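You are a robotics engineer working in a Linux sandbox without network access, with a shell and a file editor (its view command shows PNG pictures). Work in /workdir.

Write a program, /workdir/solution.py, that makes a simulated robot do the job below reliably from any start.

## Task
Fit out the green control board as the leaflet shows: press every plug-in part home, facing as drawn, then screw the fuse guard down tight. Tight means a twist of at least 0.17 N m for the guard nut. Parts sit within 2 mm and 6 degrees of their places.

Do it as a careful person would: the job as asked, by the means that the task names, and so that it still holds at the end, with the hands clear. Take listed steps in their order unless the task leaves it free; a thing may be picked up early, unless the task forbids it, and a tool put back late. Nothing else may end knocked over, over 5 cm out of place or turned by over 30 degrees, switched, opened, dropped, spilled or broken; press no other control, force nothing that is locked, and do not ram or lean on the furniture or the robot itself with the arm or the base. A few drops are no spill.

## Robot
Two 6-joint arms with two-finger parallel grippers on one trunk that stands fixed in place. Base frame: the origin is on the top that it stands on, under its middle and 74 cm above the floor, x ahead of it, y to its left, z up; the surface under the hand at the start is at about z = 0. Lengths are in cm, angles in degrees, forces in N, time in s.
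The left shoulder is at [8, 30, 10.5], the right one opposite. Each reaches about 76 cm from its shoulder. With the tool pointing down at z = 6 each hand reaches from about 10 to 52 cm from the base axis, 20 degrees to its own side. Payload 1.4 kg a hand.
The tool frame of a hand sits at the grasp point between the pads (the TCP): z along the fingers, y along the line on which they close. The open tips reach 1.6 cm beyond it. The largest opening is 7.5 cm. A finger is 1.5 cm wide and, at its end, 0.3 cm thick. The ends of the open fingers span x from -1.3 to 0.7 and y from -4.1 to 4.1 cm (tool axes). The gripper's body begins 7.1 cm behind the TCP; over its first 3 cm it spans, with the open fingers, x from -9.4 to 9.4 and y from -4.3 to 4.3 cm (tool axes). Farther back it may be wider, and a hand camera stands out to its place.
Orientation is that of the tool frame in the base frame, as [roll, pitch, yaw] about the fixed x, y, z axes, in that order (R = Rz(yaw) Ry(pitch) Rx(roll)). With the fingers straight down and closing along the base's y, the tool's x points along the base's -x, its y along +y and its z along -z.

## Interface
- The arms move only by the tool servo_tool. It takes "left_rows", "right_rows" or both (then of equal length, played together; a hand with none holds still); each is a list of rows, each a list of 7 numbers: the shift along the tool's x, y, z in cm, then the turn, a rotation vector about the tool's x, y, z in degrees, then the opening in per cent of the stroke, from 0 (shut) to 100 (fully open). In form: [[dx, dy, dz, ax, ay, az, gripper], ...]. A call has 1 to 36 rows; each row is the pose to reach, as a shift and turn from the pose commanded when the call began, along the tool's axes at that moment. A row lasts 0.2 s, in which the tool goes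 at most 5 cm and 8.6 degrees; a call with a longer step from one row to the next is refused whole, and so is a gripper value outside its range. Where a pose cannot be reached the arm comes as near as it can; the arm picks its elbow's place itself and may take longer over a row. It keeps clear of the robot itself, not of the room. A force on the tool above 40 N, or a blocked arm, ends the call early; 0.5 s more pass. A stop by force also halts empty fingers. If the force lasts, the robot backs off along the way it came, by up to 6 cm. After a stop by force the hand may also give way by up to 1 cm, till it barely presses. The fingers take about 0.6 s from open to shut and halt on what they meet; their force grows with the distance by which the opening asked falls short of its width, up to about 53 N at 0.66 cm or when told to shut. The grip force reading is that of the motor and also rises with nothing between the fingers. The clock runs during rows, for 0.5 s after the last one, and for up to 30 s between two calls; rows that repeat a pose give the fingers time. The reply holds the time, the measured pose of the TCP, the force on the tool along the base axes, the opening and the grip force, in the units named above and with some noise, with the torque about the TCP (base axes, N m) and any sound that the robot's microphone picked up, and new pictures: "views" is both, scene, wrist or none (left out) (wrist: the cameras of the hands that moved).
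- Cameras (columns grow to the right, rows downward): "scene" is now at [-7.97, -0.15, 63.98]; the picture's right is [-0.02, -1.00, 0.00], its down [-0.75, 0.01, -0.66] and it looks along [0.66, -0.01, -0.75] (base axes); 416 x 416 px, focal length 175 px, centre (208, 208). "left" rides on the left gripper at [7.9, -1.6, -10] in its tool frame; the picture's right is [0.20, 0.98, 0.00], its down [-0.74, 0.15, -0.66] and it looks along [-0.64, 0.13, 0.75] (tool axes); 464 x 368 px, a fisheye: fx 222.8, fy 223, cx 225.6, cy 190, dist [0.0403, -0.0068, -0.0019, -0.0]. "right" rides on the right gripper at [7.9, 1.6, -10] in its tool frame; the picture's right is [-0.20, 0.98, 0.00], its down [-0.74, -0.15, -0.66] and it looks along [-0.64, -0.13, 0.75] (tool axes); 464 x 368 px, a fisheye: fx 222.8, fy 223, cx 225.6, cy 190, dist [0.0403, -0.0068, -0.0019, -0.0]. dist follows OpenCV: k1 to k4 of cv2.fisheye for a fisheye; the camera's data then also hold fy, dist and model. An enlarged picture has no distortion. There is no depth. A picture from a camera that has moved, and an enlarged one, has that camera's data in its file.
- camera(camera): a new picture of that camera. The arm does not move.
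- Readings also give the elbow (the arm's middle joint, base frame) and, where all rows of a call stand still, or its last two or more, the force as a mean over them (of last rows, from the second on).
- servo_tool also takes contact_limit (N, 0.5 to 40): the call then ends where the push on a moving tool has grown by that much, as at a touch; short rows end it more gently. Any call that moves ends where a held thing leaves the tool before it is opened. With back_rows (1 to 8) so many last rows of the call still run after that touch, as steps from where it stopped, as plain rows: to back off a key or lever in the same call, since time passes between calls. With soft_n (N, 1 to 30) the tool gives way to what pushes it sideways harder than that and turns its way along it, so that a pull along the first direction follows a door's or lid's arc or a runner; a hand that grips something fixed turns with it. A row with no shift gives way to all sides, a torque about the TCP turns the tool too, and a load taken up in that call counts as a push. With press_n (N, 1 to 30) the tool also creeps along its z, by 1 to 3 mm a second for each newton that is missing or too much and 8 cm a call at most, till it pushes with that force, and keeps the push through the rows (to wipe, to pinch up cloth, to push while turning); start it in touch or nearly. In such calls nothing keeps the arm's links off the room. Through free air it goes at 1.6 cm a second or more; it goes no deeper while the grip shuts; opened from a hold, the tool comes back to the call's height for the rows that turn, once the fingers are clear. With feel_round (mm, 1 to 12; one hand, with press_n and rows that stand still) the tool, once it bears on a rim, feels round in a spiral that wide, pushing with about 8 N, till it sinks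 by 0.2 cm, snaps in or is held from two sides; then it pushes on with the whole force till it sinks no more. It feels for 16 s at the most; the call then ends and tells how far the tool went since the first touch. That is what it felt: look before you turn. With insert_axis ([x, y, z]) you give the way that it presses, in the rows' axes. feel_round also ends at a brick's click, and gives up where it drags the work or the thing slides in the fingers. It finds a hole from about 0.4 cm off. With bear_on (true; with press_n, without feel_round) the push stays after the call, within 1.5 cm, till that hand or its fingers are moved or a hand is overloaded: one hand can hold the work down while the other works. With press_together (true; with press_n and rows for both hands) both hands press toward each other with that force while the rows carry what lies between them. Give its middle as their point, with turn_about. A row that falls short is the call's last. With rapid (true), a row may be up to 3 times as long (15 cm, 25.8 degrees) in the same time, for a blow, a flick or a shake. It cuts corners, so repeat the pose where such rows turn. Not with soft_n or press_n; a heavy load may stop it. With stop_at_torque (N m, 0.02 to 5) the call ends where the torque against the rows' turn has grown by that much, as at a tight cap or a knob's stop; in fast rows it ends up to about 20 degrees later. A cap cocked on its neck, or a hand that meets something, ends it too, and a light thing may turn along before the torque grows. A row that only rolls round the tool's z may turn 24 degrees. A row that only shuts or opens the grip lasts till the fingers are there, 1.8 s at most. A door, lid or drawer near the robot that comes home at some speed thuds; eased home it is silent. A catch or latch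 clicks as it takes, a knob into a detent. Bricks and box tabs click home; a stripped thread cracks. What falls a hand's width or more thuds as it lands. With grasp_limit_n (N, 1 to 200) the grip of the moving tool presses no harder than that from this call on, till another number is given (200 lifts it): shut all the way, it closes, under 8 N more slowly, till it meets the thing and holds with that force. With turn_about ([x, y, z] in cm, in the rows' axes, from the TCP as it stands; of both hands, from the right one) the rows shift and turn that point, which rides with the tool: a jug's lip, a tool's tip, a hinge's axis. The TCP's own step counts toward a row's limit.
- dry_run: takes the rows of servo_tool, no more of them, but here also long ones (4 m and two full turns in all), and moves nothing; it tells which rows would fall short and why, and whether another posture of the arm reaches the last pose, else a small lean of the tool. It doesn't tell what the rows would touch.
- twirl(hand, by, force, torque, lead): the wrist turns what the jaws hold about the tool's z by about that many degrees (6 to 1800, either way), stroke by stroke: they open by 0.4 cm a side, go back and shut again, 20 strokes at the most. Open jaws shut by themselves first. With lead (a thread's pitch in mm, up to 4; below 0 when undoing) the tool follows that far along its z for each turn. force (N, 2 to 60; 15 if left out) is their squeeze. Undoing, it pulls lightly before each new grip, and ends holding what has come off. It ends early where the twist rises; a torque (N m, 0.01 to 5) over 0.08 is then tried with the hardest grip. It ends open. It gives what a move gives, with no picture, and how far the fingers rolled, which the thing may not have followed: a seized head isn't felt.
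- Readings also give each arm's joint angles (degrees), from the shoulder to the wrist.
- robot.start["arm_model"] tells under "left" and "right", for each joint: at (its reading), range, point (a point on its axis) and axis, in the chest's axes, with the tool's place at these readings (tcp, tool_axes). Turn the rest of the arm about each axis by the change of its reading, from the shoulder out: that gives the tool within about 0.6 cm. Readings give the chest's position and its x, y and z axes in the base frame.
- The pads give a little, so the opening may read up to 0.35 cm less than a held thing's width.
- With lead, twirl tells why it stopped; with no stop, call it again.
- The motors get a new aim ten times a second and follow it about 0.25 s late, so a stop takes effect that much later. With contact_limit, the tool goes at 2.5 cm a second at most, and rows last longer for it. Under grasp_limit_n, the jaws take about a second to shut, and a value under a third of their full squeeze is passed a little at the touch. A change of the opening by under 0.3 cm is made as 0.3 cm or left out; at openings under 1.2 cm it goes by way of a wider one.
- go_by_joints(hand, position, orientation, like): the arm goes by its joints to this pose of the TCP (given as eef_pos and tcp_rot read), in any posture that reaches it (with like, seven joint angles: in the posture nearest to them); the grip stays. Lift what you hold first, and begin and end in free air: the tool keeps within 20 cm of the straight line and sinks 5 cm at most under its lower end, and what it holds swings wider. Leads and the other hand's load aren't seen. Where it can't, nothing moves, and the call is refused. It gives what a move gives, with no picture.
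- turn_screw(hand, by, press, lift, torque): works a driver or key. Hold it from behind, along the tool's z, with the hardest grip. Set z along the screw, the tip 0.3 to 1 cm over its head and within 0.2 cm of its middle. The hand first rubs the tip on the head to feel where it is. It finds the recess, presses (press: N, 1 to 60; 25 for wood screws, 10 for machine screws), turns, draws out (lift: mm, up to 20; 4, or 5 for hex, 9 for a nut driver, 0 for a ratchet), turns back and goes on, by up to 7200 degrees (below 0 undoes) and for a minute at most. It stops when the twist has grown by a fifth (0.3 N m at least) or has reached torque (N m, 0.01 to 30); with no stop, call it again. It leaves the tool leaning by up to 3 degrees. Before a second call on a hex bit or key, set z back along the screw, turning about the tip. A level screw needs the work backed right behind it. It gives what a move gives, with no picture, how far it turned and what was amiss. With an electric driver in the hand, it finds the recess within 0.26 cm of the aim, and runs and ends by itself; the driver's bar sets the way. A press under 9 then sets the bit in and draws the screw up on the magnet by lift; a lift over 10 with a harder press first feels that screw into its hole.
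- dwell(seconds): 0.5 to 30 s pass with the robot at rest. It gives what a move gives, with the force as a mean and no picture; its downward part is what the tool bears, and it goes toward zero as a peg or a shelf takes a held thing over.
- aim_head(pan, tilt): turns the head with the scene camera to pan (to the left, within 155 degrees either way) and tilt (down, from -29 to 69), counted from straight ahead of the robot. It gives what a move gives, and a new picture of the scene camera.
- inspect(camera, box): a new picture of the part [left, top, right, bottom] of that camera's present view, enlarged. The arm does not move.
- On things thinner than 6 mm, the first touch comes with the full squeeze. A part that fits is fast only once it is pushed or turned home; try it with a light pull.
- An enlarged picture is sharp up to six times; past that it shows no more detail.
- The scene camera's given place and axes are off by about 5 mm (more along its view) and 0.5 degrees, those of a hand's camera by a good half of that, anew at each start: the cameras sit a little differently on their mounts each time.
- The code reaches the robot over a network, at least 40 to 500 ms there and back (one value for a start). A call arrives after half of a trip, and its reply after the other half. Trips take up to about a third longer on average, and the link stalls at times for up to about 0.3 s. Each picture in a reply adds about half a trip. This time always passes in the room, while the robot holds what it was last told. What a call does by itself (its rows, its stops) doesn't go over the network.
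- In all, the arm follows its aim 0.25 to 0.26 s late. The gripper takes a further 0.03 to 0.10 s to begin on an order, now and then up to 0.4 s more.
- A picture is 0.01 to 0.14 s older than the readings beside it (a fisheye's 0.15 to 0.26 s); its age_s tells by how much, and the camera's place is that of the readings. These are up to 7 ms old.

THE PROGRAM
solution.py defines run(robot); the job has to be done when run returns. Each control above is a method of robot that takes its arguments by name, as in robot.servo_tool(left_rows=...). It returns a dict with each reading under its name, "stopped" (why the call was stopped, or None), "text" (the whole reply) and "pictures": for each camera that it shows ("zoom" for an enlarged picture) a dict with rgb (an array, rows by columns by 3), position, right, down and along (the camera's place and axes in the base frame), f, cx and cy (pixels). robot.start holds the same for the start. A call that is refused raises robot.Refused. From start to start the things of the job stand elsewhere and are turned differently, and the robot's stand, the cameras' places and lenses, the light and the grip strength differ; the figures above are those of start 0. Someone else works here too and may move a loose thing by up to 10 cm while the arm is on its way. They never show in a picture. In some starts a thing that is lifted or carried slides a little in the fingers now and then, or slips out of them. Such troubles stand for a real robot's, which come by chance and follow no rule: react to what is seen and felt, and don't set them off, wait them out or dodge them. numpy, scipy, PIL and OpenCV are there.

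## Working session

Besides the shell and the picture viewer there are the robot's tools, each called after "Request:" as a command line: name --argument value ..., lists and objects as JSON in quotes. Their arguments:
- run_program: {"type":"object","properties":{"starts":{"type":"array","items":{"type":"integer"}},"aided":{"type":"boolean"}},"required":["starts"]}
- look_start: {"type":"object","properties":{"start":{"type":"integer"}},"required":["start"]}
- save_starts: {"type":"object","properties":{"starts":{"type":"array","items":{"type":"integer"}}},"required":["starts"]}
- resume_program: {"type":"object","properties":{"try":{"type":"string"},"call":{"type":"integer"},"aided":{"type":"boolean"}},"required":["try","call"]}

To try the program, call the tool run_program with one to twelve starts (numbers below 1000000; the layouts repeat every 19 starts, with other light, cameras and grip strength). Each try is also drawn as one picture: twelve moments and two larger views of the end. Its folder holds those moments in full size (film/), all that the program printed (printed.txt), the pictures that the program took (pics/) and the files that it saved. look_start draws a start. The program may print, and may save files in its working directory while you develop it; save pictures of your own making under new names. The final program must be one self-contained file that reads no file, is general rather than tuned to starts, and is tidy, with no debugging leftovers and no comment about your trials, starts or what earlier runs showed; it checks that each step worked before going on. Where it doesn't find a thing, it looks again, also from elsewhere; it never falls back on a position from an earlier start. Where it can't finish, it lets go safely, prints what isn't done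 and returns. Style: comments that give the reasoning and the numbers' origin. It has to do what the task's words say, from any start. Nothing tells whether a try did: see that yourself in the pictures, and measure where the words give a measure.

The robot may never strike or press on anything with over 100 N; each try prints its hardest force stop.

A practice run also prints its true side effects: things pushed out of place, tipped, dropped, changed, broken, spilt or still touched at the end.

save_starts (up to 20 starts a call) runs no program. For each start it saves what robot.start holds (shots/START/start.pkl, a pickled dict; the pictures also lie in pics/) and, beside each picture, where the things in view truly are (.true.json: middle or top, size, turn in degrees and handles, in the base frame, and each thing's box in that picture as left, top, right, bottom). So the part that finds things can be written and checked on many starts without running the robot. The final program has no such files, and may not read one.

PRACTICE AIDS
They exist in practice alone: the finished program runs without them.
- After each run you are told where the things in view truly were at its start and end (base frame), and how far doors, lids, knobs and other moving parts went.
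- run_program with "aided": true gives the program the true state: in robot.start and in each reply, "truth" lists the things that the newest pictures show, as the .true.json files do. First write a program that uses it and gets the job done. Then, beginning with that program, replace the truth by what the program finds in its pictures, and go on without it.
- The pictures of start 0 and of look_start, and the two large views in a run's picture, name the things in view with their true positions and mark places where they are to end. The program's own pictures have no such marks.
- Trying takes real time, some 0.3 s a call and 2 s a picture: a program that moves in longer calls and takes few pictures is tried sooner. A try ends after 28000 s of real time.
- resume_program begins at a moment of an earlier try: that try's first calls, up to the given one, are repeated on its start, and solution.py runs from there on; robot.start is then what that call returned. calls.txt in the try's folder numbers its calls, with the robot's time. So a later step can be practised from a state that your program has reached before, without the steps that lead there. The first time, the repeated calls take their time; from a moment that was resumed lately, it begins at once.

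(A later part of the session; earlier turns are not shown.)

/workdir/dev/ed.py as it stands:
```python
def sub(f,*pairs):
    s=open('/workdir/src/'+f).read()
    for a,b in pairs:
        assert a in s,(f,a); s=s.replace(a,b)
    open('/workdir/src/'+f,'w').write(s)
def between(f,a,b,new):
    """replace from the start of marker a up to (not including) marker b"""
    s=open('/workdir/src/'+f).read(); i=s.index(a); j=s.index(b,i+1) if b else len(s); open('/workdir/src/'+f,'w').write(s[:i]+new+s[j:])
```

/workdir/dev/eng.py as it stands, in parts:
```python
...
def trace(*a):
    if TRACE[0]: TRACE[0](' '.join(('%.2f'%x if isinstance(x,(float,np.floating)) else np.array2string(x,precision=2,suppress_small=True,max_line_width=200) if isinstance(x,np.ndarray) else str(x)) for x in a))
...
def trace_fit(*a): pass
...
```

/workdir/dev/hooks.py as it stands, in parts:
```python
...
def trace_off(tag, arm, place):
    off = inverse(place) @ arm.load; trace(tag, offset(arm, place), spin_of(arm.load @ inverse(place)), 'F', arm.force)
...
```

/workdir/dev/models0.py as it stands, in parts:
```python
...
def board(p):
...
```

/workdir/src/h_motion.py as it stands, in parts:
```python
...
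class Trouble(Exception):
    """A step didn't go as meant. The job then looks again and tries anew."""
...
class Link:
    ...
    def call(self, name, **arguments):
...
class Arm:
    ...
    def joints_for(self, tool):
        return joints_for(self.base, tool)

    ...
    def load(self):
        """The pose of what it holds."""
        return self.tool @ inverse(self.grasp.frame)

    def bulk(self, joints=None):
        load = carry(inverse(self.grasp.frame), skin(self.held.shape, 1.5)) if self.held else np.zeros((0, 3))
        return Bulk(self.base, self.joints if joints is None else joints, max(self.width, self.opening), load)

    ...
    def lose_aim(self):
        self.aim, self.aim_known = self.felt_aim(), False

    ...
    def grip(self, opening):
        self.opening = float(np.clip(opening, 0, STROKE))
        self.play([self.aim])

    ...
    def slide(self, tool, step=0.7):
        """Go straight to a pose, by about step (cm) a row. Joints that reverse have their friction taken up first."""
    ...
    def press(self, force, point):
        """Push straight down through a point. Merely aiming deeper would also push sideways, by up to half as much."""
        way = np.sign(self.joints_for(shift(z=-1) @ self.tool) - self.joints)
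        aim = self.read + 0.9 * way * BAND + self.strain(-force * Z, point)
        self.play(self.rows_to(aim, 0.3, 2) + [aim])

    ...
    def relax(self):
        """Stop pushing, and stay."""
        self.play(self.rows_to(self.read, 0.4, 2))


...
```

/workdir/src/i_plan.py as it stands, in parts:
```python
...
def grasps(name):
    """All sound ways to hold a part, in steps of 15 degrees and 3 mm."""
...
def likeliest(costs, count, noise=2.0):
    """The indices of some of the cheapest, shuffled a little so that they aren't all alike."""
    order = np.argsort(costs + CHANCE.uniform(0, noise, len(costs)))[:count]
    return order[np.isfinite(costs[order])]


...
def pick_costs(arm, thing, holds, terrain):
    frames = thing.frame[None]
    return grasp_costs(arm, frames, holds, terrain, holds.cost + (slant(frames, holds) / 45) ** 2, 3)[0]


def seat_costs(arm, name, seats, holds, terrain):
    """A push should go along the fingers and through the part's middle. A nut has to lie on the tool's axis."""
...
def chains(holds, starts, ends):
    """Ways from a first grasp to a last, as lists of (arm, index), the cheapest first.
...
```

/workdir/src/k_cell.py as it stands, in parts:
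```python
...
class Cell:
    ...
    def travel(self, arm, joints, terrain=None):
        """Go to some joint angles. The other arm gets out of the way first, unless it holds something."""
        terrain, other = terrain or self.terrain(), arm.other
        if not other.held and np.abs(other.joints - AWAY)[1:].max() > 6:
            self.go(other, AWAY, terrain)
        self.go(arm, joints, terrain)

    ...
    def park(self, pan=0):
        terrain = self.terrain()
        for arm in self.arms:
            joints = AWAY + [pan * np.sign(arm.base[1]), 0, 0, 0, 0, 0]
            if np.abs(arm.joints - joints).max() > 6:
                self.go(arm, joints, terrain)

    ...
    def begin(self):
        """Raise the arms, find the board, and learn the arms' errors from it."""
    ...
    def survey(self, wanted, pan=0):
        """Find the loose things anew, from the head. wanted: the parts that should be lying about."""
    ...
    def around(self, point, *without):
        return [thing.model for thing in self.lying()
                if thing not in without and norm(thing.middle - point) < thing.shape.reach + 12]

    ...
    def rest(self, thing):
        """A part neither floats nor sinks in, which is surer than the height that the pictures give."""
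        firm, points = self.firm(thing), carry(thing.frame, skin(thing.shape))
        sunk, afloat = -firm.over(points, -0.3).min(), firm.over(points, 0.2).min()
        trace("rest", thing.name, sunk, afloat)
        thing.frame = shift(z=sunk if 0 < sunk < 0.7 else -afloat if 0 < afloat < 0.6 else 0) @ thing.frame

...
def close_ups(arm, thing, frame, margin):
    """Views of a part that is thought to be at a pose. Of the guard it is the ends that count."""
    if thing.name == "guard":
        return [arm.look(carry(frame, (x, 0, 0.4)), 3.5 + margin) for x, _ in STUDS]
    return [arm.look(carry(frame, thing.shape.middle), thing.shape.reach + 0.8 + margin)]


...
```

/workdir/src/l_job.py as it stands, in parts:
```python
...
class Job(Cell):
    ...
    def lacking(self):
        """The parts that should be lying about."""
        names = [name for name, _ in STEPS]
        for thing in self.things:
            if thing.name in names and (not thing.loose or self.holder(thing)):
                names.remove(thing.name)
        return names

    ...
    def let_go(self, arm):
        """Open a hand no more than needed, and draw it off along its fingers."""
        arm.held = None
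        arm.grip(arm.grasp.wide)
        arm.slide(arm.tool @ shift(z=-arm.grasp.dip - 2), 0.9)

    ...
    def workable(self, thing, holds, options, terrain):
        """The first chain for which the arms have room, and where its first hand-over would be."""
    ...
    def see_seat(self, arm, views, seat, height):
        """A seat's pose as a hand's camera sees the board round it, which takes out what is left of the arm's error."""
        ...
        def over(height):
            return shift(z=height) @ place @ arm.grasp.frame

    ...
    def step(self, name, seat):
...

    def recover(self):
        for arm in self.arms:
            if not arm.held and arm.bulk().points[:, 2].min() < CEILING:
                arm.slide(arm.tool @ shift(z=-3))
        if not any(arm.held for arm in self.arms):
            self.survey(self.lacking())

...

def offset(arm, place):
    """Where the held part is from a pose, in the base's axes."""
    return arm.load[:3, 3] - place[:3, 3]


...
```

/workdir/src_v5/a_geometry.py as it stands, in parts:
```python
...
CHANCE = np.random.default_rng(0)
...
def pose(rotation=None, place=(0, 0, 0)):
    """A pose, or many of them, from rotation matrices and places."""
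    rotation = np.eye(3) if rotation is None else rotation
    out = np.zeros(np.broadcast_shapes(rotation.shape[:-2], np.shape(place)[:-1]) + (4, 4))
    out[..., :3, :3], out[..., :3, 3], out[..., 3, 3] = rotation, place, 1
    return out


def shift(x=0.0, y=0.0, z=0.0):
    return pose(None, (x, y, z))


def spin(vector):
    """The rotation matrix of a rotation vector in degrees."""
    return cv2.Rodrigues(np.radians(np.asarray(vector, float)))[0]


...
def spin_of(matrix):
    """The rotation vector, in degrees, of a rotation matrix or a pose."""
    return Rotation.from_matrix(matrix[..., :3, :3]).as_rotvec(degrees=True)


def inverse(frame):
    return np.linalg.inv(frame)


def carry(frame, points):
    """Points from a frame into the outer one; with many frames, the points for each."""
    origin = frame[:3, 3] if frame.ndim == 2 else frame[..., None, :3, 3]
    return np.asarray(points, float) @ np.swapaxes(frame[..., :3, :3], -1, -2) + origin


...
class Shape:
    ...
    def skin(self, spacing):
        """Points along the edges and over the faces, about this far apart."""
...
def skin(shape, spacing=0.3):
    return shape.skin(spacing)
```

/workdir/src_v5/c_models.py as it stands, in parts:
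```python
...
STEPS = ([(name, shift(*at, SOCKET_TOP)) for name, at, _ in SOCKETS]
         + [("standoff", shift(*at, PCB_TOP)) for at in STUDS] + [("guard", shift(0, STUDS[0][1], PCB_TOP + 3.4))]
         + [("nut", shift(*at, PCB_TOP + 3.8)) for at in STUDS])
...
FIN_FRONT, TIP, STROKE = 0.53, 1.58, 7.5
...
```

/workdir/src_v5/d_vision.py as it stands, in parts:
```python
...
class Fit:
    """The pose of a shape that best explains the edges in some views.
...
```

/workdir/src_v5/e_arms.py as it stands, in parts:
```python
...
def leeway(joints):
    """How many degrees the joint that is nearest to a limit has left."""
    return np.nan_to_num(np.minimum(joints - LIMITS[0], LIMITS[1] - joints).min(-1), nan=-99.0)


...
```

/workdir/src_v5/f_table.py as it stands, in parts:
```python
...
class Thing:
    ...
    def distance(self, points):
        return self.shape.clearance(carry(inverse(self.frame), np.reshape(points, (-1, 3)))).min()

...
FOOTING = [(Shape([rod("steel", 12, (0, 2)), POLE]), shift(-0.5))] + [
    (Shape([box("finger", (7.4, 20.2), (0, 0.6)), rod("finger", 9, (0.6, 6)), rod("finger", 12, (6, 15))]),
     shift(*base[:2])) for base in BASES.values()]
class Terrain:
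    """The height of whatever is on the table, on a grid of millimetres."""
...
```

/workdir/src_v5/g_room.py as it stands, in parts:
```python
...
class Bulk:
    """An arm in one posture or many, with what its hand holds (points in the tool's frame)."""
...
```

```bash
cd /workdir/dev; echo "trace_play=trace_run=trace_off=trace_fit" >> eng.py; cat > /tmp/e.py <<'EOF'
from ed import *
H='h_motion.py'; K='k_cell.py'; L='l_job.py'; I='i_plan.py'
between(L,'    def recover(self','def offset(','''    def put_down(self, arm):
        """Set the held part down on a free patch of the table near the hand."""
        thing, terrain = arm.held, self.terrain()
        lowest = max(carry(inverse(arm.grasp.frame), thing.shape.corners)[:, 2].max(), TIP)
        spots = np.c_[CHANCE.uniform((15, -50), (50, 50), (3000, 2)), np.full(3000, lowest + 0.3)]
        turns = Rotation.from_euler("z", CHANCE.uniform(0, 360, (3000, 1)), degrees=True).as_matrix()
        tools = pose(turns @ spin(180 * Y), spots)
        free = leeway(arm.joints_for(shift(z=6) @ tools)) > 8
        room = terrain.room((spots * [1, 1, 0])[:, None], thing.shape.reach + np.array([1, 2.5, 4]), 99)
        clear = terrain.over(spots * [1, 1, 0], thing.shape.reach + 1) >= 0
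        costs = np.where(free & clear, np.abs(arm.joints_for(tools) - arm.joints).max(1) / 40 - room, np.inf)
        for tool in tools[likeliest(costs, 40, 0.1)]:
            if Bulk(arm.base, arm.joints_for(shift(z=1.5) @ tool), arm.grasp.wide).room(terrain) > 1:
                self.travel(arm, arm.joints_for(shift(z=6) @ tool))
                arm.slide(tool)
                thing.frame, thing.sharp = arm.load, False
                return self.let_go(arm)
        raise Trouble(f"there is no free place for the {thing.name}")

    def back_off(self):
        """Stop pushing, see what the hands still hold, and draw them out of where they are."""
        terrain = self.terrain()
        for arm in sorted(self.arms, key=lambda arm: bool(arm.held)):
            if arm.held and arm.width < arm.grasp.width - 0.55:
                arm.held = None
            if arm.held:
                rise = 1.5 - terrain.over(arm.bulk().points, 0.5).min()
                if rise > 0:
                    arm.relax()
                    arm.slide(shift(z=min(rise, 7)) @ arm.tool)
            elif arm.bulk().room(terrain, arm.other.bulk()) < 1.2:
                arm.relax()
                if arm.opening < arm.width:
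                    arm.grip(arm.width + 0.9)
                arm.slide(arm.tool @ shift(z=-3.5))

    def recover(self, troubles):
        """Make a new start on a step. A hold gets one more chance; then the part is set down and found anew."""
        self.back_off()
        for arm in self.arms:
            if arm.held and troubles % 2 == 0:
                self.put_down(arm)
        if not any(arm.held for arm in self.arms):
            self.survey(self.lacking())

    def achieve(self, name, seat):
        troubles, shaken = 0, False
        for _ in range(12):
            trace("STEP", name, troubles)
            try:
                if shaken:
                    self.recover(troubles)
                shaken = False
                if self.step(name, seat):
                    return True
            except Trouble as trouble:
                trace("TROUBLE", trouble)
                troubles, shaken = troubles + 1, True
                if troubles == PATIENCE:
                    break
        return False

    def run(self):
        self.begin()
        self.survey(self.lacking())
        for name, seat in STEPS:
            if not self.achieve(name, seat):
                print("not done:", name)
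                break
        self.park()


PATIENCE = 7


''')
sub(L,('''        room = terrain.room((spots * [1, 1, 0])[:, None], thing.shape.reach + np.array([1, 2.5, 4]), 99)
        clear = terrain.over(spots * [1, 1, 0], thing.shape.reach + 1) >= 0
        costs = np.where(free & clear, np.abs(arm.joints_for(tools) - arm.joints).max(1) / 40 - room, np.inf)
''','''        room = sum(terrain.over(spots * [1, 1, 0], thing.shape.reach + more) >= 0 for more in (1, 2.5, 4))
        costs = np.where(free & (room > 0), np.abs(arm.joints_for(tools) - arm.joints).max(1) / 60 - room, np.inf)
'''))
EOF
PYTHONPATH=. python /tmp/e.py
cat > ../tmp/x5.py <<'EOF'
import os
_k=int(os.getcwd().split('start')[-1])
PICK={27:[0,4,7],21:[9,10,11],22:[12,13,14,15,16],24:[12,13,14,15,16]}[_k]
PATIENCE=3
def _runx(self):
    self.begin()
    self.survey(self.lacking())
    for i in PICK:
        if not self.achieve(*STEPS[i]):
            self.recover(2)
    self.park()
Job.run=_runx
def screw_on(self, arm, seat, place):
    thing=arm.held
    def shot(tag):
        views=close_ups(arm,thing,arm.load,2.5); pl=self.see_seat(arm,views,seat,.7)
        fit=Fit(views,thing.shape,shift(z=offset(arm,place)[2])@pl,self.around(thing.middle,thing)+[arm.fingers],.6,(.1,.1,.5,3,3,3)); trace_fit(tag,fit)
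        trace(tag,'seen',fit.frame[:3,3]-pl[:3,3],spin_of(fit.frame@inverse(pl)))
    shot('nut0')
    arm.press(3,arm.load[:3,3]); trace_off('nut',arm,place)
    for n in range(7):
        r=self.link.call('twirl',hand=arm.name,by=720,force=15,torque=.25,lead=1.0)
        arm.lose_aim()
        trace('TWIRL',r['stopped'],'...',r['text'].replace('\n',' | ')[-330:]); trace_off('twirled',arm,place); trace('q',arm.read,arm.aim-arm.read,arm.width); shot('twirled')
        if r['stopped'] and 'twist' in r['stopped'] or 'tight' in r['text']: break
    arm.grasp=replace(arm.grasp,wide=3.4)
    return True
Job.screw_on=screw_on
EOF
cat > p1.py <<'EOF'
# offline planner check on surveyed layouts
from eng import *
class FL:
    def __init__(s,k): s.reply=pickle.load(open(f'/workdir/shots/{k}/start.pkl','rb')); s.start=s.reply
def job(k):
    J=Job(FL(k)); sv=pickle.load(open(f'/workdir/tmp/sv{k}.pkl','rb'))
    J.things=[Thing(n,f) for n,f in sv if n!='keep']; J.board=J.things[0]
    g=Terrain([]); g.heights=sv[-1][1]; J.ground=Terrain(FOOTING,g)
    for t in J.things:
        if t.loose: J.rest(t)
    return J
def check(k):
    J=job(k); out=[]
    for name,seat in STEPS:
        L=[t for t in J.things if t.name==name and t.loose]
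        if not L: out.append(name[:4]+':none'); continue
        thing=sorted(L,key=lambda t:J.board.distance(t.middle))[0]
        seats=seat@thing.shape.alike; seats=seats[::2] if len(seats)>2 else seats
        holds=grasps(name); terrain=J.terrain(thing)
        starts={a:pick_costs(a,thing,holds,terrain) for a in J.arms}
        ends={a:seat_costs(a,name,J.board.frame@seats,holds,terrain)[0] for a in J.arms}
        chain,_=J.workable(thing,holds,chains(holds,starts,ends),terrain)
        s=min(v.min() for v in starts.values()); e=min(v.min() for v in ends.values())
        pts=carry(J.board.frame@seat,skin(thing.shape)); blk=min([(t.distance(pts),t.name) for t in J.things if t.loose and t is not thing]+[(9,'')])
        out.append('%s:%s%s%s%s'%(name[:4],len(chain) if chain else 'NO','' if s<3 else '(p%.0f)'%s,'' if e<3 else '(s%.0f)'%e,'' if blk[0]>1 else '[%s %.1f]'%(blk[1][:6],blk[0])))
        thing.frame,thing.loose=J.board.frame@seat,False
    print(k,*out,flush=True)
if __name__=='__main__':
    for k in map(int,sys.argv[1:]): check(k)
EOF
time python p1.py 3 5; cd ..; python dev/build.py 2400 tmp/x5.py
```

```text
3 yell:2 gree:2 oran:1 blue:1 driv:2 driv:NO(pinf) driv:2 rela:1 rela:2 armi:2 radi:2 proc:1 stan:1 stan:1 guar:1 nut:NO nut:2
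5 yell:NO gree:1 oran:2[driver 0.3] blue:2[driver 0.7] driv:2 driv:2 driv:2 rela:1 rela:1 armi:2 radi:2[proces 0.7] proc:1 stan:1 stan:1 guar:1 nut:2 nut:1
2450 lines
real	0m19.946s
user	0m18.199s
sys	0m0.973s
```

```bash
cd /workdir/dev; (nice -n 15 python p1.py $(seq 0 18) > ../tmp/p1.txt 2>&1 &)
```

```text
(no output)
```

Request:
run_program --starts '[21,22,24,27]'

```text
start 21: the program ran to its end; ended at 783 s after 449 calls; force stops 0; side effects: none; picture: runs/018_start21/film.png
truly, at the start (base frame, cm): white standoff middle [41.9, -12.8, 1.7], turned -21.0 degrees; white standoff middle [39.9, -35.7, 1.7], turned -35.0 degrees; fuse guard middle [25.8, -49.7, 2.3], turned -110.0 degrees; yellow fuse middle [47.1, 18.1, 0.5], turned 20.0 degrees; green fuse middle [30.3, -4.0, 0.5], turned 67.0 degrees; orange fuse middle [39.9, -29.5, 0.5], turned -2.0 degrees; blue fuse middle [29.0, -11.8, 2.5], turned 102.0 degrees; driver module middle [41.5, -3.8, 1.4], turned 42.0 degrees; driver module middle [32.4, 21.2, 1.4], turned -146.0 degrees; driver module middle [37.4, -10.1, 1.0], turned -154.0 degrees; cube relay middle [39.8, 7.3, 3.0], turned -131.0 degrees; cube relay middle [13.9, 12.6, 1.7], turned 24.0 degrees; processor module middle [16.5, 19.3, 1.1], turned -90.0 degrees; radio module middle [42.7, -18.7, 1.1], turned 150.0 degrees; arming plug middle [15.7, -24.9, 0.7], turned -45.0 degrees; guard nut middle [36.2, -23.3, 0.8], turned 89.0 degrees
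truly, at the end (base frame, cm): fuse guard middle [25.8, -49.7, 2.3], turned -110.0 degrees; yellow fuse middle [47.1, 18.1, 0.5], turned 20.0 degrees; green fuse middle [30.3, -4.0, 0.5], turned 67.0 degrees; orange fuse middle [39.9, -29.5, 0.5], turned -2.0 degrees; blue fuse middle [29.0, -11.8, 2.5], turned 102.0 degrees; driver module middle [41.5, -3.8, 1.4], turned 42.0 degrees; driver module middle [32.4, 21.2, 1.4], turned -146.0 degrees; driver module middle [37.4, -10.1, 1.0], turned -154.0 degrees; cube relay middle [39.8, 7.3, 3.0], turned -131.0 degrees; cube relay middle [13.9, 12.6, 1.7], turned 24.0 degrees; processor module middle [16.5, 19.3, 1.1], turned -90.0 degrees; radio module middle [42.4, -18.6, 1.1], turned 146.0 degrees; arming plug middle [21.3, -26.1, 3.4], turned -91.0 degrees
e 2365, in _runx
    self.recover(2)
    ~~~~~~~~~~~~^^^
  File "solution.py", line 2316, in recover
    self.survey(self.lacking())
    ~~~~~~~~~~~^^^^^^^^^^^^^^^^
  File "solution.py", line 1885, in survey
    self.park(pan)
    ~~~~~~~~~^^^^^
  File "solution.py", line 1791, in park
    self.go(arm, joints, terrain)
    ~~~~~~~^^^^^^^^^^^^^^^^^^^^^^
  File "solution.py", line 1775, in go
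    raise Trouble(f"the {arm.name} arm has no free way")
<run_path>.Trouble: the left arm has no free way

start 22: the program ran to its end; ended at 475 s after 250 calls; force stops 0; side effects: cb guard is still touched; picture: runs/018_start22/film.png
truly, at the start (base frame, cm): white standoff middle [43.1, 15.6, 1.7], turned 72.0 degrees; white standoff middle [35.7, -32.6, 1.7], turned -44.0 degrees; fuse guard middle [36.6, -20.4, 2.3], turned -90.0 degrees; yellow fuse middle [58.3, 31.8, 0.5], turned -55.0 degrees; green fuse middle [29.9, 25.4, 1.6], turned -54.0 degrees; orange fuse middle [46.3, -1.4, 0.5], turned 13.0 degrees; blue fuse middle [38.3, 17.2, 1.9], turned 103.0 degrees; driver module middle [52.4, 15.9, 1.4], turned 53.0 degrees; driver module middle [47.5, 22.3, 1.4], turned 48.0 degrees; driver module middle [22.2, 37.0, 1.4], turned 79.0 degrees; cube relay middle [30.0, 21.0, 1.8], turned 55.0 degrees; cube relay middle [21.7, 24.5, 1.4], turned -63.0 degrees; processor module middle [24.4, 21.2, 1.1], turned 164.0 degrees; radio module middle [50.5, 8.4, 1.1], turned -140.0 degrees; arming plug middle [39.8, 35.4, 1.8], turned 74.0 degrees; guard nut middle [42.7, -24.6, 0.8], turned 124.0 degrees
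truly, at the end (base frame, cm): white standoff middle [36.7, 15.3, 3.1], turned -101.0 degrees; white standoff middle [36.7, -2.3, 3.1], turned -150.0 degrees; fuse guard middle [24.4, -29.9, 66.7], turned -2.0 degrees; yellow fuse middle [58.3, 31.8, 0.5], turned -55.0 degrees; green fuse middle [29.9, 25.4, 1.6], turned -54.0 degrees; orange fuse middle [46.3, -1.4, 0.5], turned 13.0 degrees; blue fuse middle [38.3, 17.2, 1.9], turned 103.0 degrees; driver module middle [52.4, 15.9, 1.4], turned 53.0 degrees; driver module middle [47.5, 22.3, 1.4], turned 48.0 degrees; driver module middle [22.2, 37.0, 1.4], turned 79.0 degrees; cube relay middle [30.0, 21.0, 1.8], turned 55.0 degrees; cube relay middle [21.7, 24.5, 1.4], turned -63.0 degrees; processor module middle [24.4, 21.2, 1.1], turned 164.0 degrees; radio module middle [50.5, 8.4, 1.1], turned -140.0 degrees; arming plug middle [39.8, 35.4, 1.8], turned 74.0 degrees; guard nut middle [43.2, -30.6, 1.2], turned -101.0 degrees

start 24: the program ran to its end; ended at 756 s after 372 calls; force stops 0; side effects: none; picture: runs/018_start24/film.png
truly, at the start (base frame, cm): white standoff middle [22.6, -32.4, 1.7], turned -104.0 degrees; fuse guard middle [34.2, -38.2, 2.3], turned -94.0 degrees; yellow fuse middle [48.3, -12.3, 0.5], turned -82.0 degrees; green fuse middle [31.7, 20.7, 1.8], turned 160.0 degrees; orange fuse middle [42.2, 14.6, 1.6], turned -128.0 degrees; blue fuse middle [17.7, 11.2, 0.5], turned -82.0 degrees; driver module middle [16.9, -2.2, 1.4], turned -146.0 degrees; driver module middle [31.2, 7.4, 1.3], turned -3.0 degrees; driver module middle [34.6, -12.0, 2.4], turned 6.0 degrees; cube relay middle [43.3, -1.9, 1.7], turned 54.0 degrees; cube relay middle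 [48.3, 4.5, 1.7], turned -177.0 degrees; processor module middle [21.8, -8.5, 1.8], turned 21.0 degrees; radio module middle [52.6, 27.8, 1.1], turned 50.0 degrees; arming plug middle [17.3, 18.4, 0.7], turned -20.0 degrees; guard nut middle [44.0, -42.0, 0.8], turned -164.0 degrees; guard nut middle [26.8, -25.4, 0.8], turned 17.0 degrees
truly, at the end (base frame, cm): fuse guard middle [36.6, -8.5, 5.0], turned 90.0 degrees; yellow fuse middle [48.3, -12.3, 0.5], turned -82.0 degrees; green fuse middle [31.7, 20.7, 1.8], turned 160.0 degrees; orange fuse middle [42.2, 14.6, 1.6], turned -128.0 degrees; blue fuse middle [17.7, 11.2, 0.5], turned -82.0 degrees; driver module middle [16.9, -2.2, 1.4], turned -146.0 degrees; driver module middle [31.2, 7.4, 1.3], turned -3.0 degrees; cube relay middle [43.3, -1.9, 1.7], turned 54.0 degrees; cube relay middle [48.3, 4.5, 1.7], turned -177.0 degrees; processor module middle [21.8, -8.5, 1.8], turned 21.0 degrees; radio module middle [52.6, 27.8, 1.1], turned 50.0 degrees; arming plug middle [17.3, 18.4, 0.7], turned -20.0 degrees

start 27: the program ran to its end; ended at 364 s after 185 calls; force stops 0; side effects: none; picture: runs/018_start27/film.png
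truly, at the start (base frame, cm): white standoff middle [19.4, -39.1, 1.7], turned -117.0 degrees; fuse guard middle [31.6, -35.4, 2.3], turned -90.0 degrees; yellow fuse middle [43.7, 19.9, 0.5], turned 17.0 degrees; green fuse middle [41.0, 29.3, 1.0], turned 70.0 degrees; orange fuse middle [46.4, 12.8, 0.5], turned 100.0 degrees; blue fuse middle [27.3, 6.4, 1.0], turned -90.0 degrees; driver module middle [42.5, 3.9, 1.4], turned -112.0 degrees; driver module middle [15.8, 24.7, 1.4], turned 16.0 degrees; driver module middle [18.8, 6.6, 1.4], turned -176.0 degrees; cube relay middle [19.2, -6.0, 3.1], turned 103.0 degrees; cube relay middle [33.2, 2.4, 3.1], turned -5.0 degrees; processor module middle [16.3, 7.9, 1.1], turned -113.0 degrees; radio module middle [37.0, 14.1, 2.2], turned 177.0 degrees; arming plug middle [31.0, 19.2, 2.3], turned 83.0 degrees; guard nut middle [25.9, -22.7, 0.8], turned -86.0 degrees; guard nut middle [23.6, -48.6, 0.8], turned 97.0 degrees
truly, at the end (base frame, cm): white standoff middle [19.4, -39.1, 1.7], turned -117.0 degrees; white standoff middle [18.1, -42.8, 1.7], turned 111.0 degrees; fuse guard middle [31.6, -35.4, 2.3], turned -90.0 degrees; yellow fuse middle [31.7, -3.1, 3.1], turned -90.0 degrees; green fuse middle [41.0, 29.3, 1.0], turned 70.0 degrees; orange fuse middle [46.4, 12.8, 0.5], turned 100.0 degrees; blue fuse middle [27.3, 6.4, 1.0], turned -90.0 degrees; driver module middle [42.5, 3.9, 1.4], turned -112.0 degrees; driver module middle [15.8, 24.7, 1.4], turned 16.0 degrees; driver module middle [26.5, 0.2, 2.9], turned -90.0 degrees; cube relay middle [26.5, -12.6, 3.3], turned -90.0 degrees; cube relay middle [33.2, 2.4, 3.1], turned -5.0 degrees; processor module middle [16.3, 7.9, 1.1],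 turned -113.0 degrees; radio module middle [37.0, 14.1, 2.2], turned 177.0 degrees; arming plug middle [31.0, 19.2, 2.3], turned 83.0 degrees; guard nut middle [25.9, -22.7, 0.8], turned -86.0 degrees
```

```bash
cd /workdir; cat tmp/p1.txt; for k in 27; do echo == $k; W=130 ./L 018_start$k 'STEP|TROUBLE|tap|press|feel|felt|seated |KEY|END|arrived|in hand' | grep -v '#' | cut -c1-150; done
```

```text
0 yell:2 gree:2 oran:1 blue:2 driv:2 driv:3 driv:2 rela:3 rela:1 armi:2(p4) radi:2 proc:1 stan:1 stan:2 guar:1 nut:2 nut:1
1 yell:2 gree:2 oran:none blue:2 driv:2 driv:2 driv:2 rela:2 rela:2 armi:2 radi:2 proc:3(p3) stan:NO stan:1 guar:1 nut:3 nut:NO
2 yell:2[blue f 0.1] gree:2(p3) oran:1 blue:2[nut 0.8] driv:2 driv:2 driv:2 rela:1 rela:1 armi:NO(p4) radi:2 proc:1 stan:1 stan:1 guar:1 nut:3 nut:3
3 yell:2 gree:2 oran:1 blue:1 driv:2 driv:NO(pinf) driv:2 rela:1 rela:2 armi:2 radi:2 proc:1 stan:1 stan:1 guar:1 nut:NO nut:2
4 yell:2 gree:2 oran:2 blue:2 driv:3(p5) driv:2 driv:2 rela:1[radio 0.1] rela:1 armi:2[radio 0.2] radi:1 proc:1 stan:1 stan:1 guar:1 nut:3 nut:3
5 yell:NO gree:1 oran:2[driver 0.3] blue:2[driver 0.7] driv:2 driv:2 driv:2 rela:1 rela:1 armi:2 radi:2[proces 0.7] proc:1 stan:1 stan:1 guar:1 nut:2 nut:1
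6 yell:1 gree:2 oran:2 blue:2 driv:2 driv:2 driv:2 rela:1 rela:NO armi:1 radi:2 proc:1 stan:1 stan:1 guar:1 nut:1 nut:none
7 yell:1 gree:2 oran:2 blue:2 driv:NO(pinf) driv:2 driv:NO rela:1 rela:1 armi:2 radi:2 proc:1 stan:1 stan:1 guar:1 nut:1 nut:3
8 yell:2(p3) gree:2 oran:2 blue:2 driv:2 driv:2 driv:2 rela:1 rela:1 armi:2 radi:2 proc:1 stan:1 stan:1 guar:1 nut:1 nut:1
9 yell:2 gree:2(p4) oran:2 blue:2 driv:2 driv:2 driv:2 rela:2 rela:1 armi:1 radi:2 proc:3 stan:1 stan:1 guar:1 nut:NO nut:NO(p6)
10 yell:NO(pinf) gree:3 oran:2(p4) blue:none driv:2 driv:3 driv:2 rela:1 rela:2 armi:2 radi:2 proc:NO stan:1 stan:1 guar:NO nut:2 nut:NO
11 yell:2(p4) gree:2 oran:1 blue:3 driv:2[relay 0.5] driv:2 driv:none rela:1 rela:2 armi:2 radi:2 proc:3 stan:1 stan:1 guar:1 nut:2 nut:2
12 yell:2 gree:NO oran:NO(pinf) blue:2 driv:2 driv:1 driv:2 rela:1 rela:1 armi:2(p4) radi:2 proc:2 stan:1 stan:1 guar:1 nut:1 nut:none
13 yell:3 gree:2 oran:2 blue:2(p4) driv:NO(pinf) driv:2 driv:2 rela:2 rela:1 armi:2 radi:2 proc:1 stan:1 stan:1 guar:1 nut:NO nut:3
14 yell:2 gree:2 oran:2 blue:2 driv:2 driv:2 driv:2 rela:1 rela:1 armi:2 radi:2 proc:2(p4) stan:1 stan:1 guar:1 nut:2 nut:1
15 yell:2(p6) gree:2 oran:2 blue:1[arming 0.2] driv:2 driv:2 driv:2 rela:1 rela:NO[arming 0.3] armi:NO(pinf) radi:1 proc:1 stan:1 stan:1 guar:1 nut:3 nut:1
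16 yell:2 gree:2 oran:2 blue:2 driv:2 driv:2 driv:2 rela:1 rela:1 armi:2 radi:2 proc:3 stan:1 stan:1 guar:1 nut:1 nut:1
17 yell:2[blue f -0.3] gree:2[blue f 0.2] oran:2(p4) blue:NO(pinf) driv:2 driv:NO driv:2 rela:1 rela:2 armi:2 radi:2 proc:1 stan:1 stan:1 guar:1 nut:2 nut:1
18 yell:2 gree:2[blue f 0.8] oran:NO(pinf) blue:2(p3) driv:2 driv:2 driv:2 rela:1 rela:1 armi:2 radi:2 proc:1 stan:1 stan:1 guar:1 nut:2 nut:1
== 27
  98 c71 STEP yellow fuse 0
 144 c80 arrived [-0.12  0.   -0.08] 0.23 [-0.3 -0.3  1.2]
 148 c83 in hand [-0.   -0.09  0.04] [1.75 0.2  0.51]
 154 c87 in hand [-0.02 -0.    0.01] [ 0.71 -0.87  0.4 ]
 167 c93 arrived [ 0.07 -0.04 -0.02] 0.20 [-0.3 -0.7  1.1]
 172 c97 in hand [ 0.05  0.04 -0.15] [-0.49 -1.33 -0.23]
 185 c103 in hand [ 0.07 -0.02 -0.11] [ 0.28 -0.63  0.19]
 191 c105 tap [-0.04 -0.11  0.87] [-0.04 -0.18 -0.06] F [1.8 0.4 9.5]
 195 c106 tap [-0.04 -0.08  0.9 ] [0.06 0.11 0.04] F [ 2.3 -0.1  9.9]
 198 c107 tap [-0.03 -0.05  0.89] [-0.04  0.11 -0.03] F [ 1.  -0.7  7.7]
 215 c108 KEY the right tool went since the first touch [0.01, 0.01, -0.17]
 215 c108 feel None ght joints allow a turn about the tool's z of: [160.0, -70.0] | the right tool went since the first touch: [0.
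 215 c108 felt [ 0.11 -0.14  0.7 ] [-0.52  0.01  0.29] F [-1.5  1.2  9.1]
 217 c109 KEY heard snap
 217 c109 press [-0.06 -0.04  0.18] [-0.64  0.62  0.24] F [ 0.1 -2.3 19.5]
 222 c113 seated [ 0.02 -0.    0.06] [ 0.59 -0.71 -0.46]
 222 c113 STEP driver 0
 248 c124 arrived [ 0.06 -0.13 -0.06] 0.61 [-0.5  0.1  1.5]
 252 c127 in hand [ 0.02 -0.06  0.03] [-0.36  0.36 -0.21]
 259 c131 in hand [ 0.04 -0.02 -0.05] [ 0.33 -0.16  0.2 ]
 275 c139 arrived [-0.1  -0.23 -0.03] 0.42 [-0.6 -0.2 -1.5]
 280 c143 in hand [-0.06 -0.01  0.11] [ 1.29 -0.24 -0.05]
 290 c148 in hand [ 0.03  0.02 -0.05] [-0.13  0.25  0.17]
 296 c150 tap [-0.   -0.03  0.57] [-0.29 -0.08  0.1 ] F [ 1.2 -1.3  6.7]
 298 c151 KEY heard snap
 298 c151 press [ 0.25 -0.19 -0.28] [-1.24 -0.36 -0.19] F [ 1.8 -0.2 17.4]
 303 c155 seated [-0.02 -0.02  0.07] [-0.25  1.09  0.21]
 303 c155 STEP relay 0
 328 c167 arrived [ 0.01 -0.03 -0.1 ] 0.21 [-0.1 -0.9  0.3]
 332 c170 in hand [-0.02 -0.05 -0.11] [-0.32  0.31  0.24]
 342 c175 in hand [ 0.01  0.01 -0.01] [-0.47 -0.36 -0.39]
 351 c178 tap [-0.07 -0.03  0.52] [ 0.09 -0.08 -0.44] F [-1.6  0.6  3.4]
 353 c179 KEY heard snap
 353 c179 press [-0.37  0.02 -0.44] [ 0.45  0.72 -0.4 ] F [-0.5  0.5 17.9]
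 358 c183 seated [-0.   -0.   -0.03] [-0.34  0.88 -0.65]
 364 c185 END real 576.33 cpu 48.63
```

```bash
cd /workdir; for k in 24; do echo == $k; W=420 ./L 018_start$k 'STEP|TROUBLE|tap|press|feel|felt|seated |KEY|END|slid|ends|guard \[|TWIRL|twirled|nut|STOP' | grep -v '#' | grep -v -E 'candidate|facings|survey|plan|rest' | cut -c1-420; done
```

```text
== 24
  88 c73 STEP standoff 0
 122 c76 KEY right hand out of reach, approached as far as the arm can row 3 (row 3: the arm can't take that pose from this posture; short by 4.5 cm and 7.0 degrees)
 122 c76 TROUBLE the right arm stopped: right hand out of reach, approached as far as the arm can
 122 c76 STEP standoff 1
 135 c83 KEY right hand out of reach, approached as far as the arm can row 1 (row 1: joint 6 at its end (1 is at the shoulder); short by 1.2 cm and 7.0 degrees)
 135 c83 TROUBLE the right arm stopped: right hand out of reach, approached as far as the arm can
 135 c83 STEP standoff 2
 202 c116 tap [-0.07 -0.01  4.42] [-0.29  0.3   0.09] F [ 1.7 -0.4 10.5]
 215 c117 STOPPED stopped in row 3 (right hand): it sank and bears again, or is held from two sides; the commanded pose is now the measured one nt since the first touch: [0.14, 0.25, -4.59]
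 215 c117 KEY the right tool went since the first touch [0.14, 0.25, -4.59]
 215 c117 KEY stopped in row 3 (right hand) it sank and bears again, or is held from two sides; the commanded pose is now the measured one
 215 c117 feel stopped in row 3 (right hand): it sank and bears again, or is held from two sides; the commanded pose is now the measured one 4.59] | chest position: [-0.0, 0.01, 10.49] | chest axes: [[1.0, 0.0, 0.0], [0.0, 1.0, 0.0], [0.0, 0.0, 1.0]] | head pan, tilt: [-0.1, 58.0] | stopped in row 3 (right hand): it sank and bears again, or is held from two sides; the commanded pose is now the measured one
 215 c117 felt [-0.01  0.12 -0.18] [-0.16  1.13  0.23] F [-0.9 -0.2  2.7]
 216 c118 slid [-0.01  0.13 -0.16] [-0.15  1.12  0.23] F [0.1 0.8 1. ]
 219 c121 seated [-0.01 -0.05  0.07] [-0.41  1.1   0.1 ]
 219 c121 STEP standoff 0
 262 c145 tap [-0.12  0.05  4.6 ] [0.08 0.3  0.03] F [ 1.3  0.2 13.7]
 265 c146 tap [-0.01 -0.03  3.71] [-0.5   0.49  0.07] F [ 0.  -0.4  1.4]
 267 c147 slid [-0.01 -0.08  0.29] [-0.51  0.04  0.07] F [ 0.1 -1.9  2.8]
 269 c148 press [-0.   -0.1   0.01] [-0.47  0.13  0.03] F [-0.4 -0.9  7.4]
 273 c152 seated [-0.05 -0.02 -0.2 ] [ 0.06  0.11 -0.07]
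 273 c152 STEP guard 0
 314 c178 tap [-0.03  0.07  0.42] [0.06 0.2  0.03] F [ 0.5 -1.1  0.2]
 316 c181 guard [-0.03  0.04  0.06] [ 0.    0.21 -0.03] F [ 0.9 -1.2  1.4]
 316 c181 ends [0.06 0.06]
 322 c186 seated [ 0.05 -0.03 -0.01] [-0.47 -0.1  -0.03]
 322 c186 STEP nut 0
 333 c194 TROUBLE the nut isn't where it should be
 333 c194 STEP nut 1
 396 c227 tap [0.1  0.05 0.48] [-0.16 -0.05 -0.16] F [ 0.2 -1.5  6.9]
 396 c228 nut0 seen [0.04 0.05 0.5 ] [ 1.24  0.2  -0.15]
 398 c229 nut [ 0.12 -0.    0.47] [-0.14 -0.05 -0.13] F [ 0.7 -1.3  7.1]
 481 c230 STOPPED the grip shut on nothing : 13.0
 481 c230 KEY fingers rolled 350.0
 481 c230 KEY strokes 3
 481 c230 TWIRL the grip shut on nothing ... t_finger_force: 13.0 | right_joint angles: [42.1, 35.7, 0.0, 69.6, 69.0, 91.3, 72.0] | right_elbow: [18.91, -18.29, 31.91] | chest position: [-0.0, 0.01, 10.49] | chest axes: [[1.0, 0.0, 0.0], [0.0, 1.0, 0.0], [0.0, 0.0, 1.0]] | head pan, tilt: [-0.1, 58.0] | fingers rolled: 350.0 | strokes: 3 | stopped: the grip shut on nothing
 481 c230 twirled [-0.07  0.1  -0.94] [-1.32 -1.38 26.51] F [-2.1 -0.9  0.3]
 481 c231 twirled seen [ 0.04  0.03 -0.63] [-0.33  1.51 -0.23]
 519 c232 STOPPED the grip shut on nothing e: 23.2
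 519 c232 KEY fingers rolled 10.0
 519 c232 KEY strokes 1
 519 c232 TWIRL the grip shut on nothing ... ht_finger_force: 23.2 | right_joint angles: [57.2, 35.5, 0.0, 70.3, 68.5, 94.4, -78.3] | right_elbow: [15.42, -15.4, 31.99] | chest position: [-0.0, 0.01, 10.49] | chest axes: [[1.0, 0.0, 0.0], [0.0, 1.0, 0.0], [0.0, 0.0, 1.0]] | head pan, tilt: [-0.1, 58.0] | fingers rolled: 10.0 | strokes: 1 | stopped: the grip shut on nothing
 519 c232 twirled [-1.23  1.4  -0.54] [   5.63   -4.   -168.06] F [-0.1  0.3  0.1]
 519 c233 twirled seen [0.04 0.08 0.42] [-2.39  1.06  0.2 ]
 522 c234 STOPPED the jaws are shut, and hold nothing ght_joint angles: [57.2, 35.5, 0.0, 70.3, 68.5, 94.4, -78.3]
 522 c234 KEY fingers rolled 0.0
 522 c234 KEY strokes 0
 522 c234 TWIRL the jaws are shut, and hold nothing ... force: 23.5 | right_joint angles: [57.2, 35.5, 0.0, 70.3, 68.5, 94.4, -78.3] | right_elbow: [15.42, -15.4, 31.99] | chest position: [-0.0, 0.01, 10.49] | chest axes: [[1.0, 0.0, 0.0], [0.0, 1.0, 0.0], [0.0, 0.0, 1.0]] | head pan, tilt: [-0.1, 58.0] | fingers rolled: 0.0 | strokes: 0 | stopped: the jaws are shut, and hold nothing
 522 c234 twirled [-1.22  1.3  -0.57] [   5.39   -4.25 -168.15] F [ 0.1 -0.5  0.1]
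 522 c235 twirled seen [0.06 0.11 0.36] [-2.42  0.2   0.35]
 525 c236 STOPPED the jaws are shut, and hold nothing ght_joint angles: [57.2, 35.5, 0.0, 70.3, 68.5, 94.4, -78.3]
 525 c236 KEY fingers rolled 0.0
 525 c236 KEY strokes 0
 525 c236 TWIRL the jaws are shut, and hold nothing ... force: 23.8 | right_joint angles: [57.2, 35.5, 0.0, 70.3, 68.5, 94.4, -78.3] | right_elbow: [15.42, -15.4, 31.99] | chest position: [-0.0, 0.01, 10.49] | chest axes: [[1.0, 0.0, 0.0], [0.0, 1.0, 0.0], [0.0, 0.0, 1.0]] | head pan, tilt: [-0.1, 58.0] | fingers rolled: 0.0 | strokes: 0 | stopped: the jaws are shut, and hold nothing
 525 c236 twirled [-1.21  1.35 -0.56] [   5.49   -4.12 -168.14] F [0.4 0.  0.5]
 525 c237 twirled seen [0.08 0.1  0.38] [-2.25 -0.79  0.04]
 528 c238 STOPPED the jaws are shut, and hold nothing ght_joint angles: [57.2, 35.5, 0.0, 70.4, 68.5, 94.4, -78.3]
 528 c238 KEY fingers rolled 0.0
 528 c238 KEY strokes 0
 528 c238 TWIRL the jaws are shut, and hold nothing ... force: 23.5 | right_joint angles: [57.2, 35.5, 0.0, 70.4, 68.5, 94.4, -78.3] | right_elbow: [15.42, -15.4, 31.99] | chest position: [-0.0, 0.01, 10.49] | chest axes: [[1.0, 0.0, 0.0], [0.0, 1.0, 0.0], [0.0, 0.0, 1.0]] | head pan, tilt: [-0.1, 58.0] | fingers rolled: 0.0 | strokes: 0 | stopped: the jaws are shut, and hold nothing
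 528 c238 twirled [-1.28  1.33 -0.58] [   5.39   -4.26 -168.04] F [-0.7 -0.2  0.3]
 528 c239 twirled seen [0.08 0.11 0.37] [-2.32 -0.92  0.08]
 530 c240 STOPPED the jaws are shut, and hold nothing ght_joint angles: [57.2, 35.5, 0.0, 70.4, 68.5, 94.4, -78.3]
 530 c240 KEY fingers rolled 0.0
 530 c240 KEY strokes 0
 530 c240 TWIRL the jaws are shut, and hold nothing ... force: 23.8 | right_joint angles: [57.2, 35.5, 0.0, 70.4, 68.5, 94.4, -78.3] | right_elbow: [15.42, -15.4, 31.99] | chest position: [-0.0, 0.01, 10.49] | chest axes: [[1.0, 0.0, 0.0], [0.0, 1.0, 0.0], [0.0, 0.0, 1.0]] | head pan, tilt: [-0.1, 58.0] | fingers rolled: 0.0 | strokes: 0 | stopped: the jaws are shut, and hold nothing
 530 c240 twirled [-1.25  1.33 -0.61] [   5.43   -4.21 -168.1 ] F [ 0.1  0.1 -0.5]
 530 c241 twirled seen [0.08 0.12 0.35] [-2.38 -0.96  0.2 ]
 533 c242 STOPPED the jaws are shut, and hold nothing ght_joint angles: [57.2, 35.5, 0.0, 70.4, 68.5, 94.4, -78.3]
 533 c242 KEY fingers rolled 0.0
 533 c242 KEY strokes 0
 533 c242 TWIRL the jaws are shut, and hold nothing ... force: 23.4 | right_joint angles: [57.2, 35.5, 0.0, 70.4, 68.5, 94.4, -78.3] | right_elbow: [15.42, -15.4, 31.99] | chest position: [-0.0, 0.01, 10.49] | chest axes: [[1.0, 0.0, 0.0], [0.0, 1.0, 0.0], [0.0, 0.0, 1.0]] | head pan, tilt: [-0.1, 58.0] | fingers rolled: 0.0 | strokes: 0 | stopped: the jaws are shut, and hold nothing
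 533 c242 twirled [-1.21  1.35 -0.59] [   5.53   -4.09 -168.16] F [ 0.6  0.1 -0.1]
 533 c243 twirled seen [0.05 0.1  0.36] [-2.28 -0.02  0.42]
 537 c246 seated [ 0.03 -0.01  0.54] [-3.7   1.38  0.01]
 537 c246 TROUBLE the nut hasn't stayed in its seat
 537 c246 STEP nut 2
 579 c269 TROUBLE the fingers don't get round the nut
 589 c284 STEP nut 0
 638 c301 STOPPED stopped in row 6 (right hand): the held thing left the tool; the commanded pose is now the measured one 49]
 638 c301 KEY stopped in row 6 (right hand) the held thing left the tool; the commanded pose is now the measured one
 638 c301 TROUBLE the right arm stopped: stopped in row 6 (right hand): the held thing left the tool; the commanded pose is now the measured one
 638 c301 STEP nut 1
 693 c330 STOPPED stopped in row 7 (right hand): the held thing left the tool; the commanded pose is now the measured one 79]
 693 c330 KEY stopped in row 7 (right hand) the held thing left the tool; the commanded pose is now the measured one
 693 c330 TROUBLE the right arm stopped: stopped in row 7 (right hand): the held thing left the tool; the commanded pose is now the measured one
 693 c330 STEP nut 2
 741 c356 TROUBLE the fingers don't get round the nut
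 752 c372 END real 1231.35 cpu 174.77
```

```bash
cd /workdir; W=200 ./L 018_start24 | grep -E '^ *(3[2-9][0-9]|48[0-9]|519) ' | grep -v -E 'candidate|KEY|TWIRL' | cut -c1-170; grep -n -E "twirl" runs/018_start24/calls.txt | head -3 | cut -c1-300
```

```text
 322 c186   #60 seat sup 0.86
 322 c186 board off [-0.2  -0.03  0.22] [-0.52  0.63  0.1 ]
 322 c186   #61 seated sup 0.74
 322 c186 seated [ 0.05 -0.03 -0.01] [-0.47 -0.1  -0.03]
 322 c186 STEP nut 0
 322 c186 go right 2 [ 14.9   15.72  86.21  95.16   2.08 -16.73]
 326 c189 go right 2 [ -2.17 -25.58 117.6   75.93  19.95 -42.87]
 329 c192   #62 examine nut sup 0.79 merit 5.07
 329 c192   #63 tray sup 0.64
 329 c192 facings nut 5.04 narrow 0.79 5.04 wide 0.79 5.05
 329 c192   #64 follow nut sup 0.79 merit 5.04
 329 c192 rest nut -0.07 0.07
 329 c192 chain 2.46 right w 2.2 dip 1.0 z [ 0.  0. -1.]
 329 c192 plan nut left 3.0 2.1 right 0.6 1.8
 329 c192 go right 1 [ 24.11 -10.57 114.29  75.62  -1.1  -42.21]
 333 c194 facings nut -0.24 narrow 0.01 -5.27 wide 0.01 -5.25
 333 c194 again 0.01 -5.27 0.17 -1.06
 333 c194   #65 follow nut sup 0.17 merit -1.06
 333 c194 TROUBLE the nut isn't where it should be
 333 c194 STEP nut 1
 333 c194 go right 1 [  0. -40.  85.  10.   0.   0.]
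 338 c206   #67 head sup 0.74
 338 c206 rack 0.81 [38.18 18.66 -0.73]
 338 c206 tray 0.85 [ 31.14 -38.44  -0.5 ]
 338 c206   #68 survey
 338 c206 survey board [31.9 -8.6  3. ] guard [36.9 -8.6  5. ] standoff [ 36.9 -17.3   3.1] standoff [37.   0.1  3.1] rack [37.6 18.4  1. ] tray [ 30.8 -38.1   1.2] proce
 338 c206 go right 1 [ -1.62 -14.15 112.84  80.45   7.82  29.88]
 361 c208 go right 1 [-24.21 -11.96 114.18  95.12  15.58  92.57]
 364 c210   #69 examine nut sup 0.69 merit 2.24
 364 c210   #70 tray sup 0.80
 364 c210 facings nut 2.25 narrow 0.69 2.25 wide 0.70 2.22
 364 c210   #71 follow nut sup 0.69 merit 2.25
 364 c210 rest nut -0.45 0.45
 364 c210 chain 2.46 right w 2.2 dip 1.0 z [ 0.  0. -1.]
 364 c210 plan nut left 2.1 2.1 right 0.6 1.8
 364 c210 go right 1 [ 10.37 -13.97 116.88  77.99  -0.71  48.4 ]
 368 c212 facings nut 7.47 narrow 0.72 5.21 wide 0.64 5.07
 368 c212   #72 follow nut sup 0.72 merit 5.21
 368 c212 take [0.01 0.07 0.45] [0.46 2.5 ]
 371 c213 run right 0.0 aside 0.26 short -0.13 ang 0.77
 373 c214 run right 0.0 aside 0.14 short -0.09 ang 0.19
 373 c215 facings nut 12.62 narrow 0.65 5.15 wide 0.66 5.16
 373 c215   #73 follow nut sup 0.65 merit 5.15
 373 c215 take [-0.04 -0.08 -0.11] [0.14 0.88]
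 376 c216 run right 1.9 aside 0.10 short 0.06 ang 0.71
 376 c216 arrived [ 0.    0.09 -0.06] 0.71 [0.2 0.2 1.1]
 378 c217 shut 2.18 2.25
 380 c219 facings nut 16.85 narrow 0.61 4.23 wide 0.62 4.22
 380 c219   #74 follow nut sup 0.61 merit 4.23
 380 c219 in hand [-0.14  0.04  0.04] [ 0.05 -0.57  0.68]
 380 c219 chain 2.01 right w 2.2 dip 1.0 z [-0.  0. -1.]
 380 c219 plan nut left inf 2.1 right 0.0 1.8
 380 c219 go right 2 [40.37 30.41 54.89 94.55  0.56 99.94]
 386 c222 run right 0.0 aside 0.17 short -0.04 ang 0.31
 386 c223 facings nut 20.77 narrow 0.72 3.92 wide 0.68 3.80
 386 c223   #75 follow nut sup 0.72 merit 3.92
 386 c223 in hand [-0.02 -0.    0.03] [-0.1   0.25  0.19]
 386 c223   #76 seat sup 0.82
 386 c223 board off [-0.06  0.3   0.21] [-0.24  0.08  0.1 ]
 388 c224 run right 0.0 aside 0.18 short -0.00 ang 0.19
 391 c225 run right 0.0 aside 0.15 short 0.03 ang 0.11
 393 c226 run right 0.0 aside 0.06 short -0.21 ang 0.41
 396 c227 run right 0.8 aside 0.11 short 0.02 ang 0.23
 396 c227 tap [0.1  0.05 0.48] [-0.16 -0.05 -0.16] F [ 0.2 -1.5  6.9]
 396 c228   #77 seat sup 0.80
 396 c228 board off [0.01 0.32 0.22] [-0.26  0.02  0.01]
 396 c228   #78 nut0 sup 0.64
 396 c228 nut0 seen [0.04 0.05 0.5 ] [ 1.24  0.2  -0.15]
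 398 c229 nut [ 0.12 -0.    0.47] [-0.14 -0.05 -0.13] F [ 0.7 -1.3  7.1]
 481 c230 STOPPED the grip shut on nothing : 13.0
 481 c230 twirled [-0.07  0.1  -0.94] [-1.32 -1.38 26.51] F [-2.1 -0.9  0.3]
 481 c230 q [42.07 35.69 55.85 82.69 -1.29 72.07] [-0.32  0.12 -0.25 -2.32 -0.94  0.8 ] 2.57
 481 c231   #79 seat sup 0.79
 481 c231 board off [-0.03  0.03  0.13] [-0.33 -0.09  0.03]
 481 c231   #80 twirled sup 0.35
 481 c231 twirled seen [ 0.04  0.03 -0.63] [-0.33  1.51 -0.23]
 519 c232 STOPPED the grip shut on nothing e: 23.2
 519 c232 twirled [-1.23  1.4  -0.54] [   5.63   -4.   -168.06] F [-0.1  0.3  0.1]
 519 c232 q [ 57.17  35.47  56.57  82.27  -4.48 -78.24] [-0.09  0.03  0.05  0.28 -0.28  0.09] 0.00
 519 c233   #81 seat sup 0.83
 519 c233 board off [-0.11  0.12  0.33] [-0.19  0.06 -0.1 ]
 519 c233   #82 twirled sup 0.54
 519 c233 twirled seen [0.04 0.08 0.42] [-2.39  1.06  0.2 ]
230:230 481.2 s twirl
232:232 519.1 s twirl
234:234 522.0 s twirl
```

```bash
cd /workdir/dev; python show.py 018_start24 nut0 twirled raw x0.75
```

```text
(no output)
```

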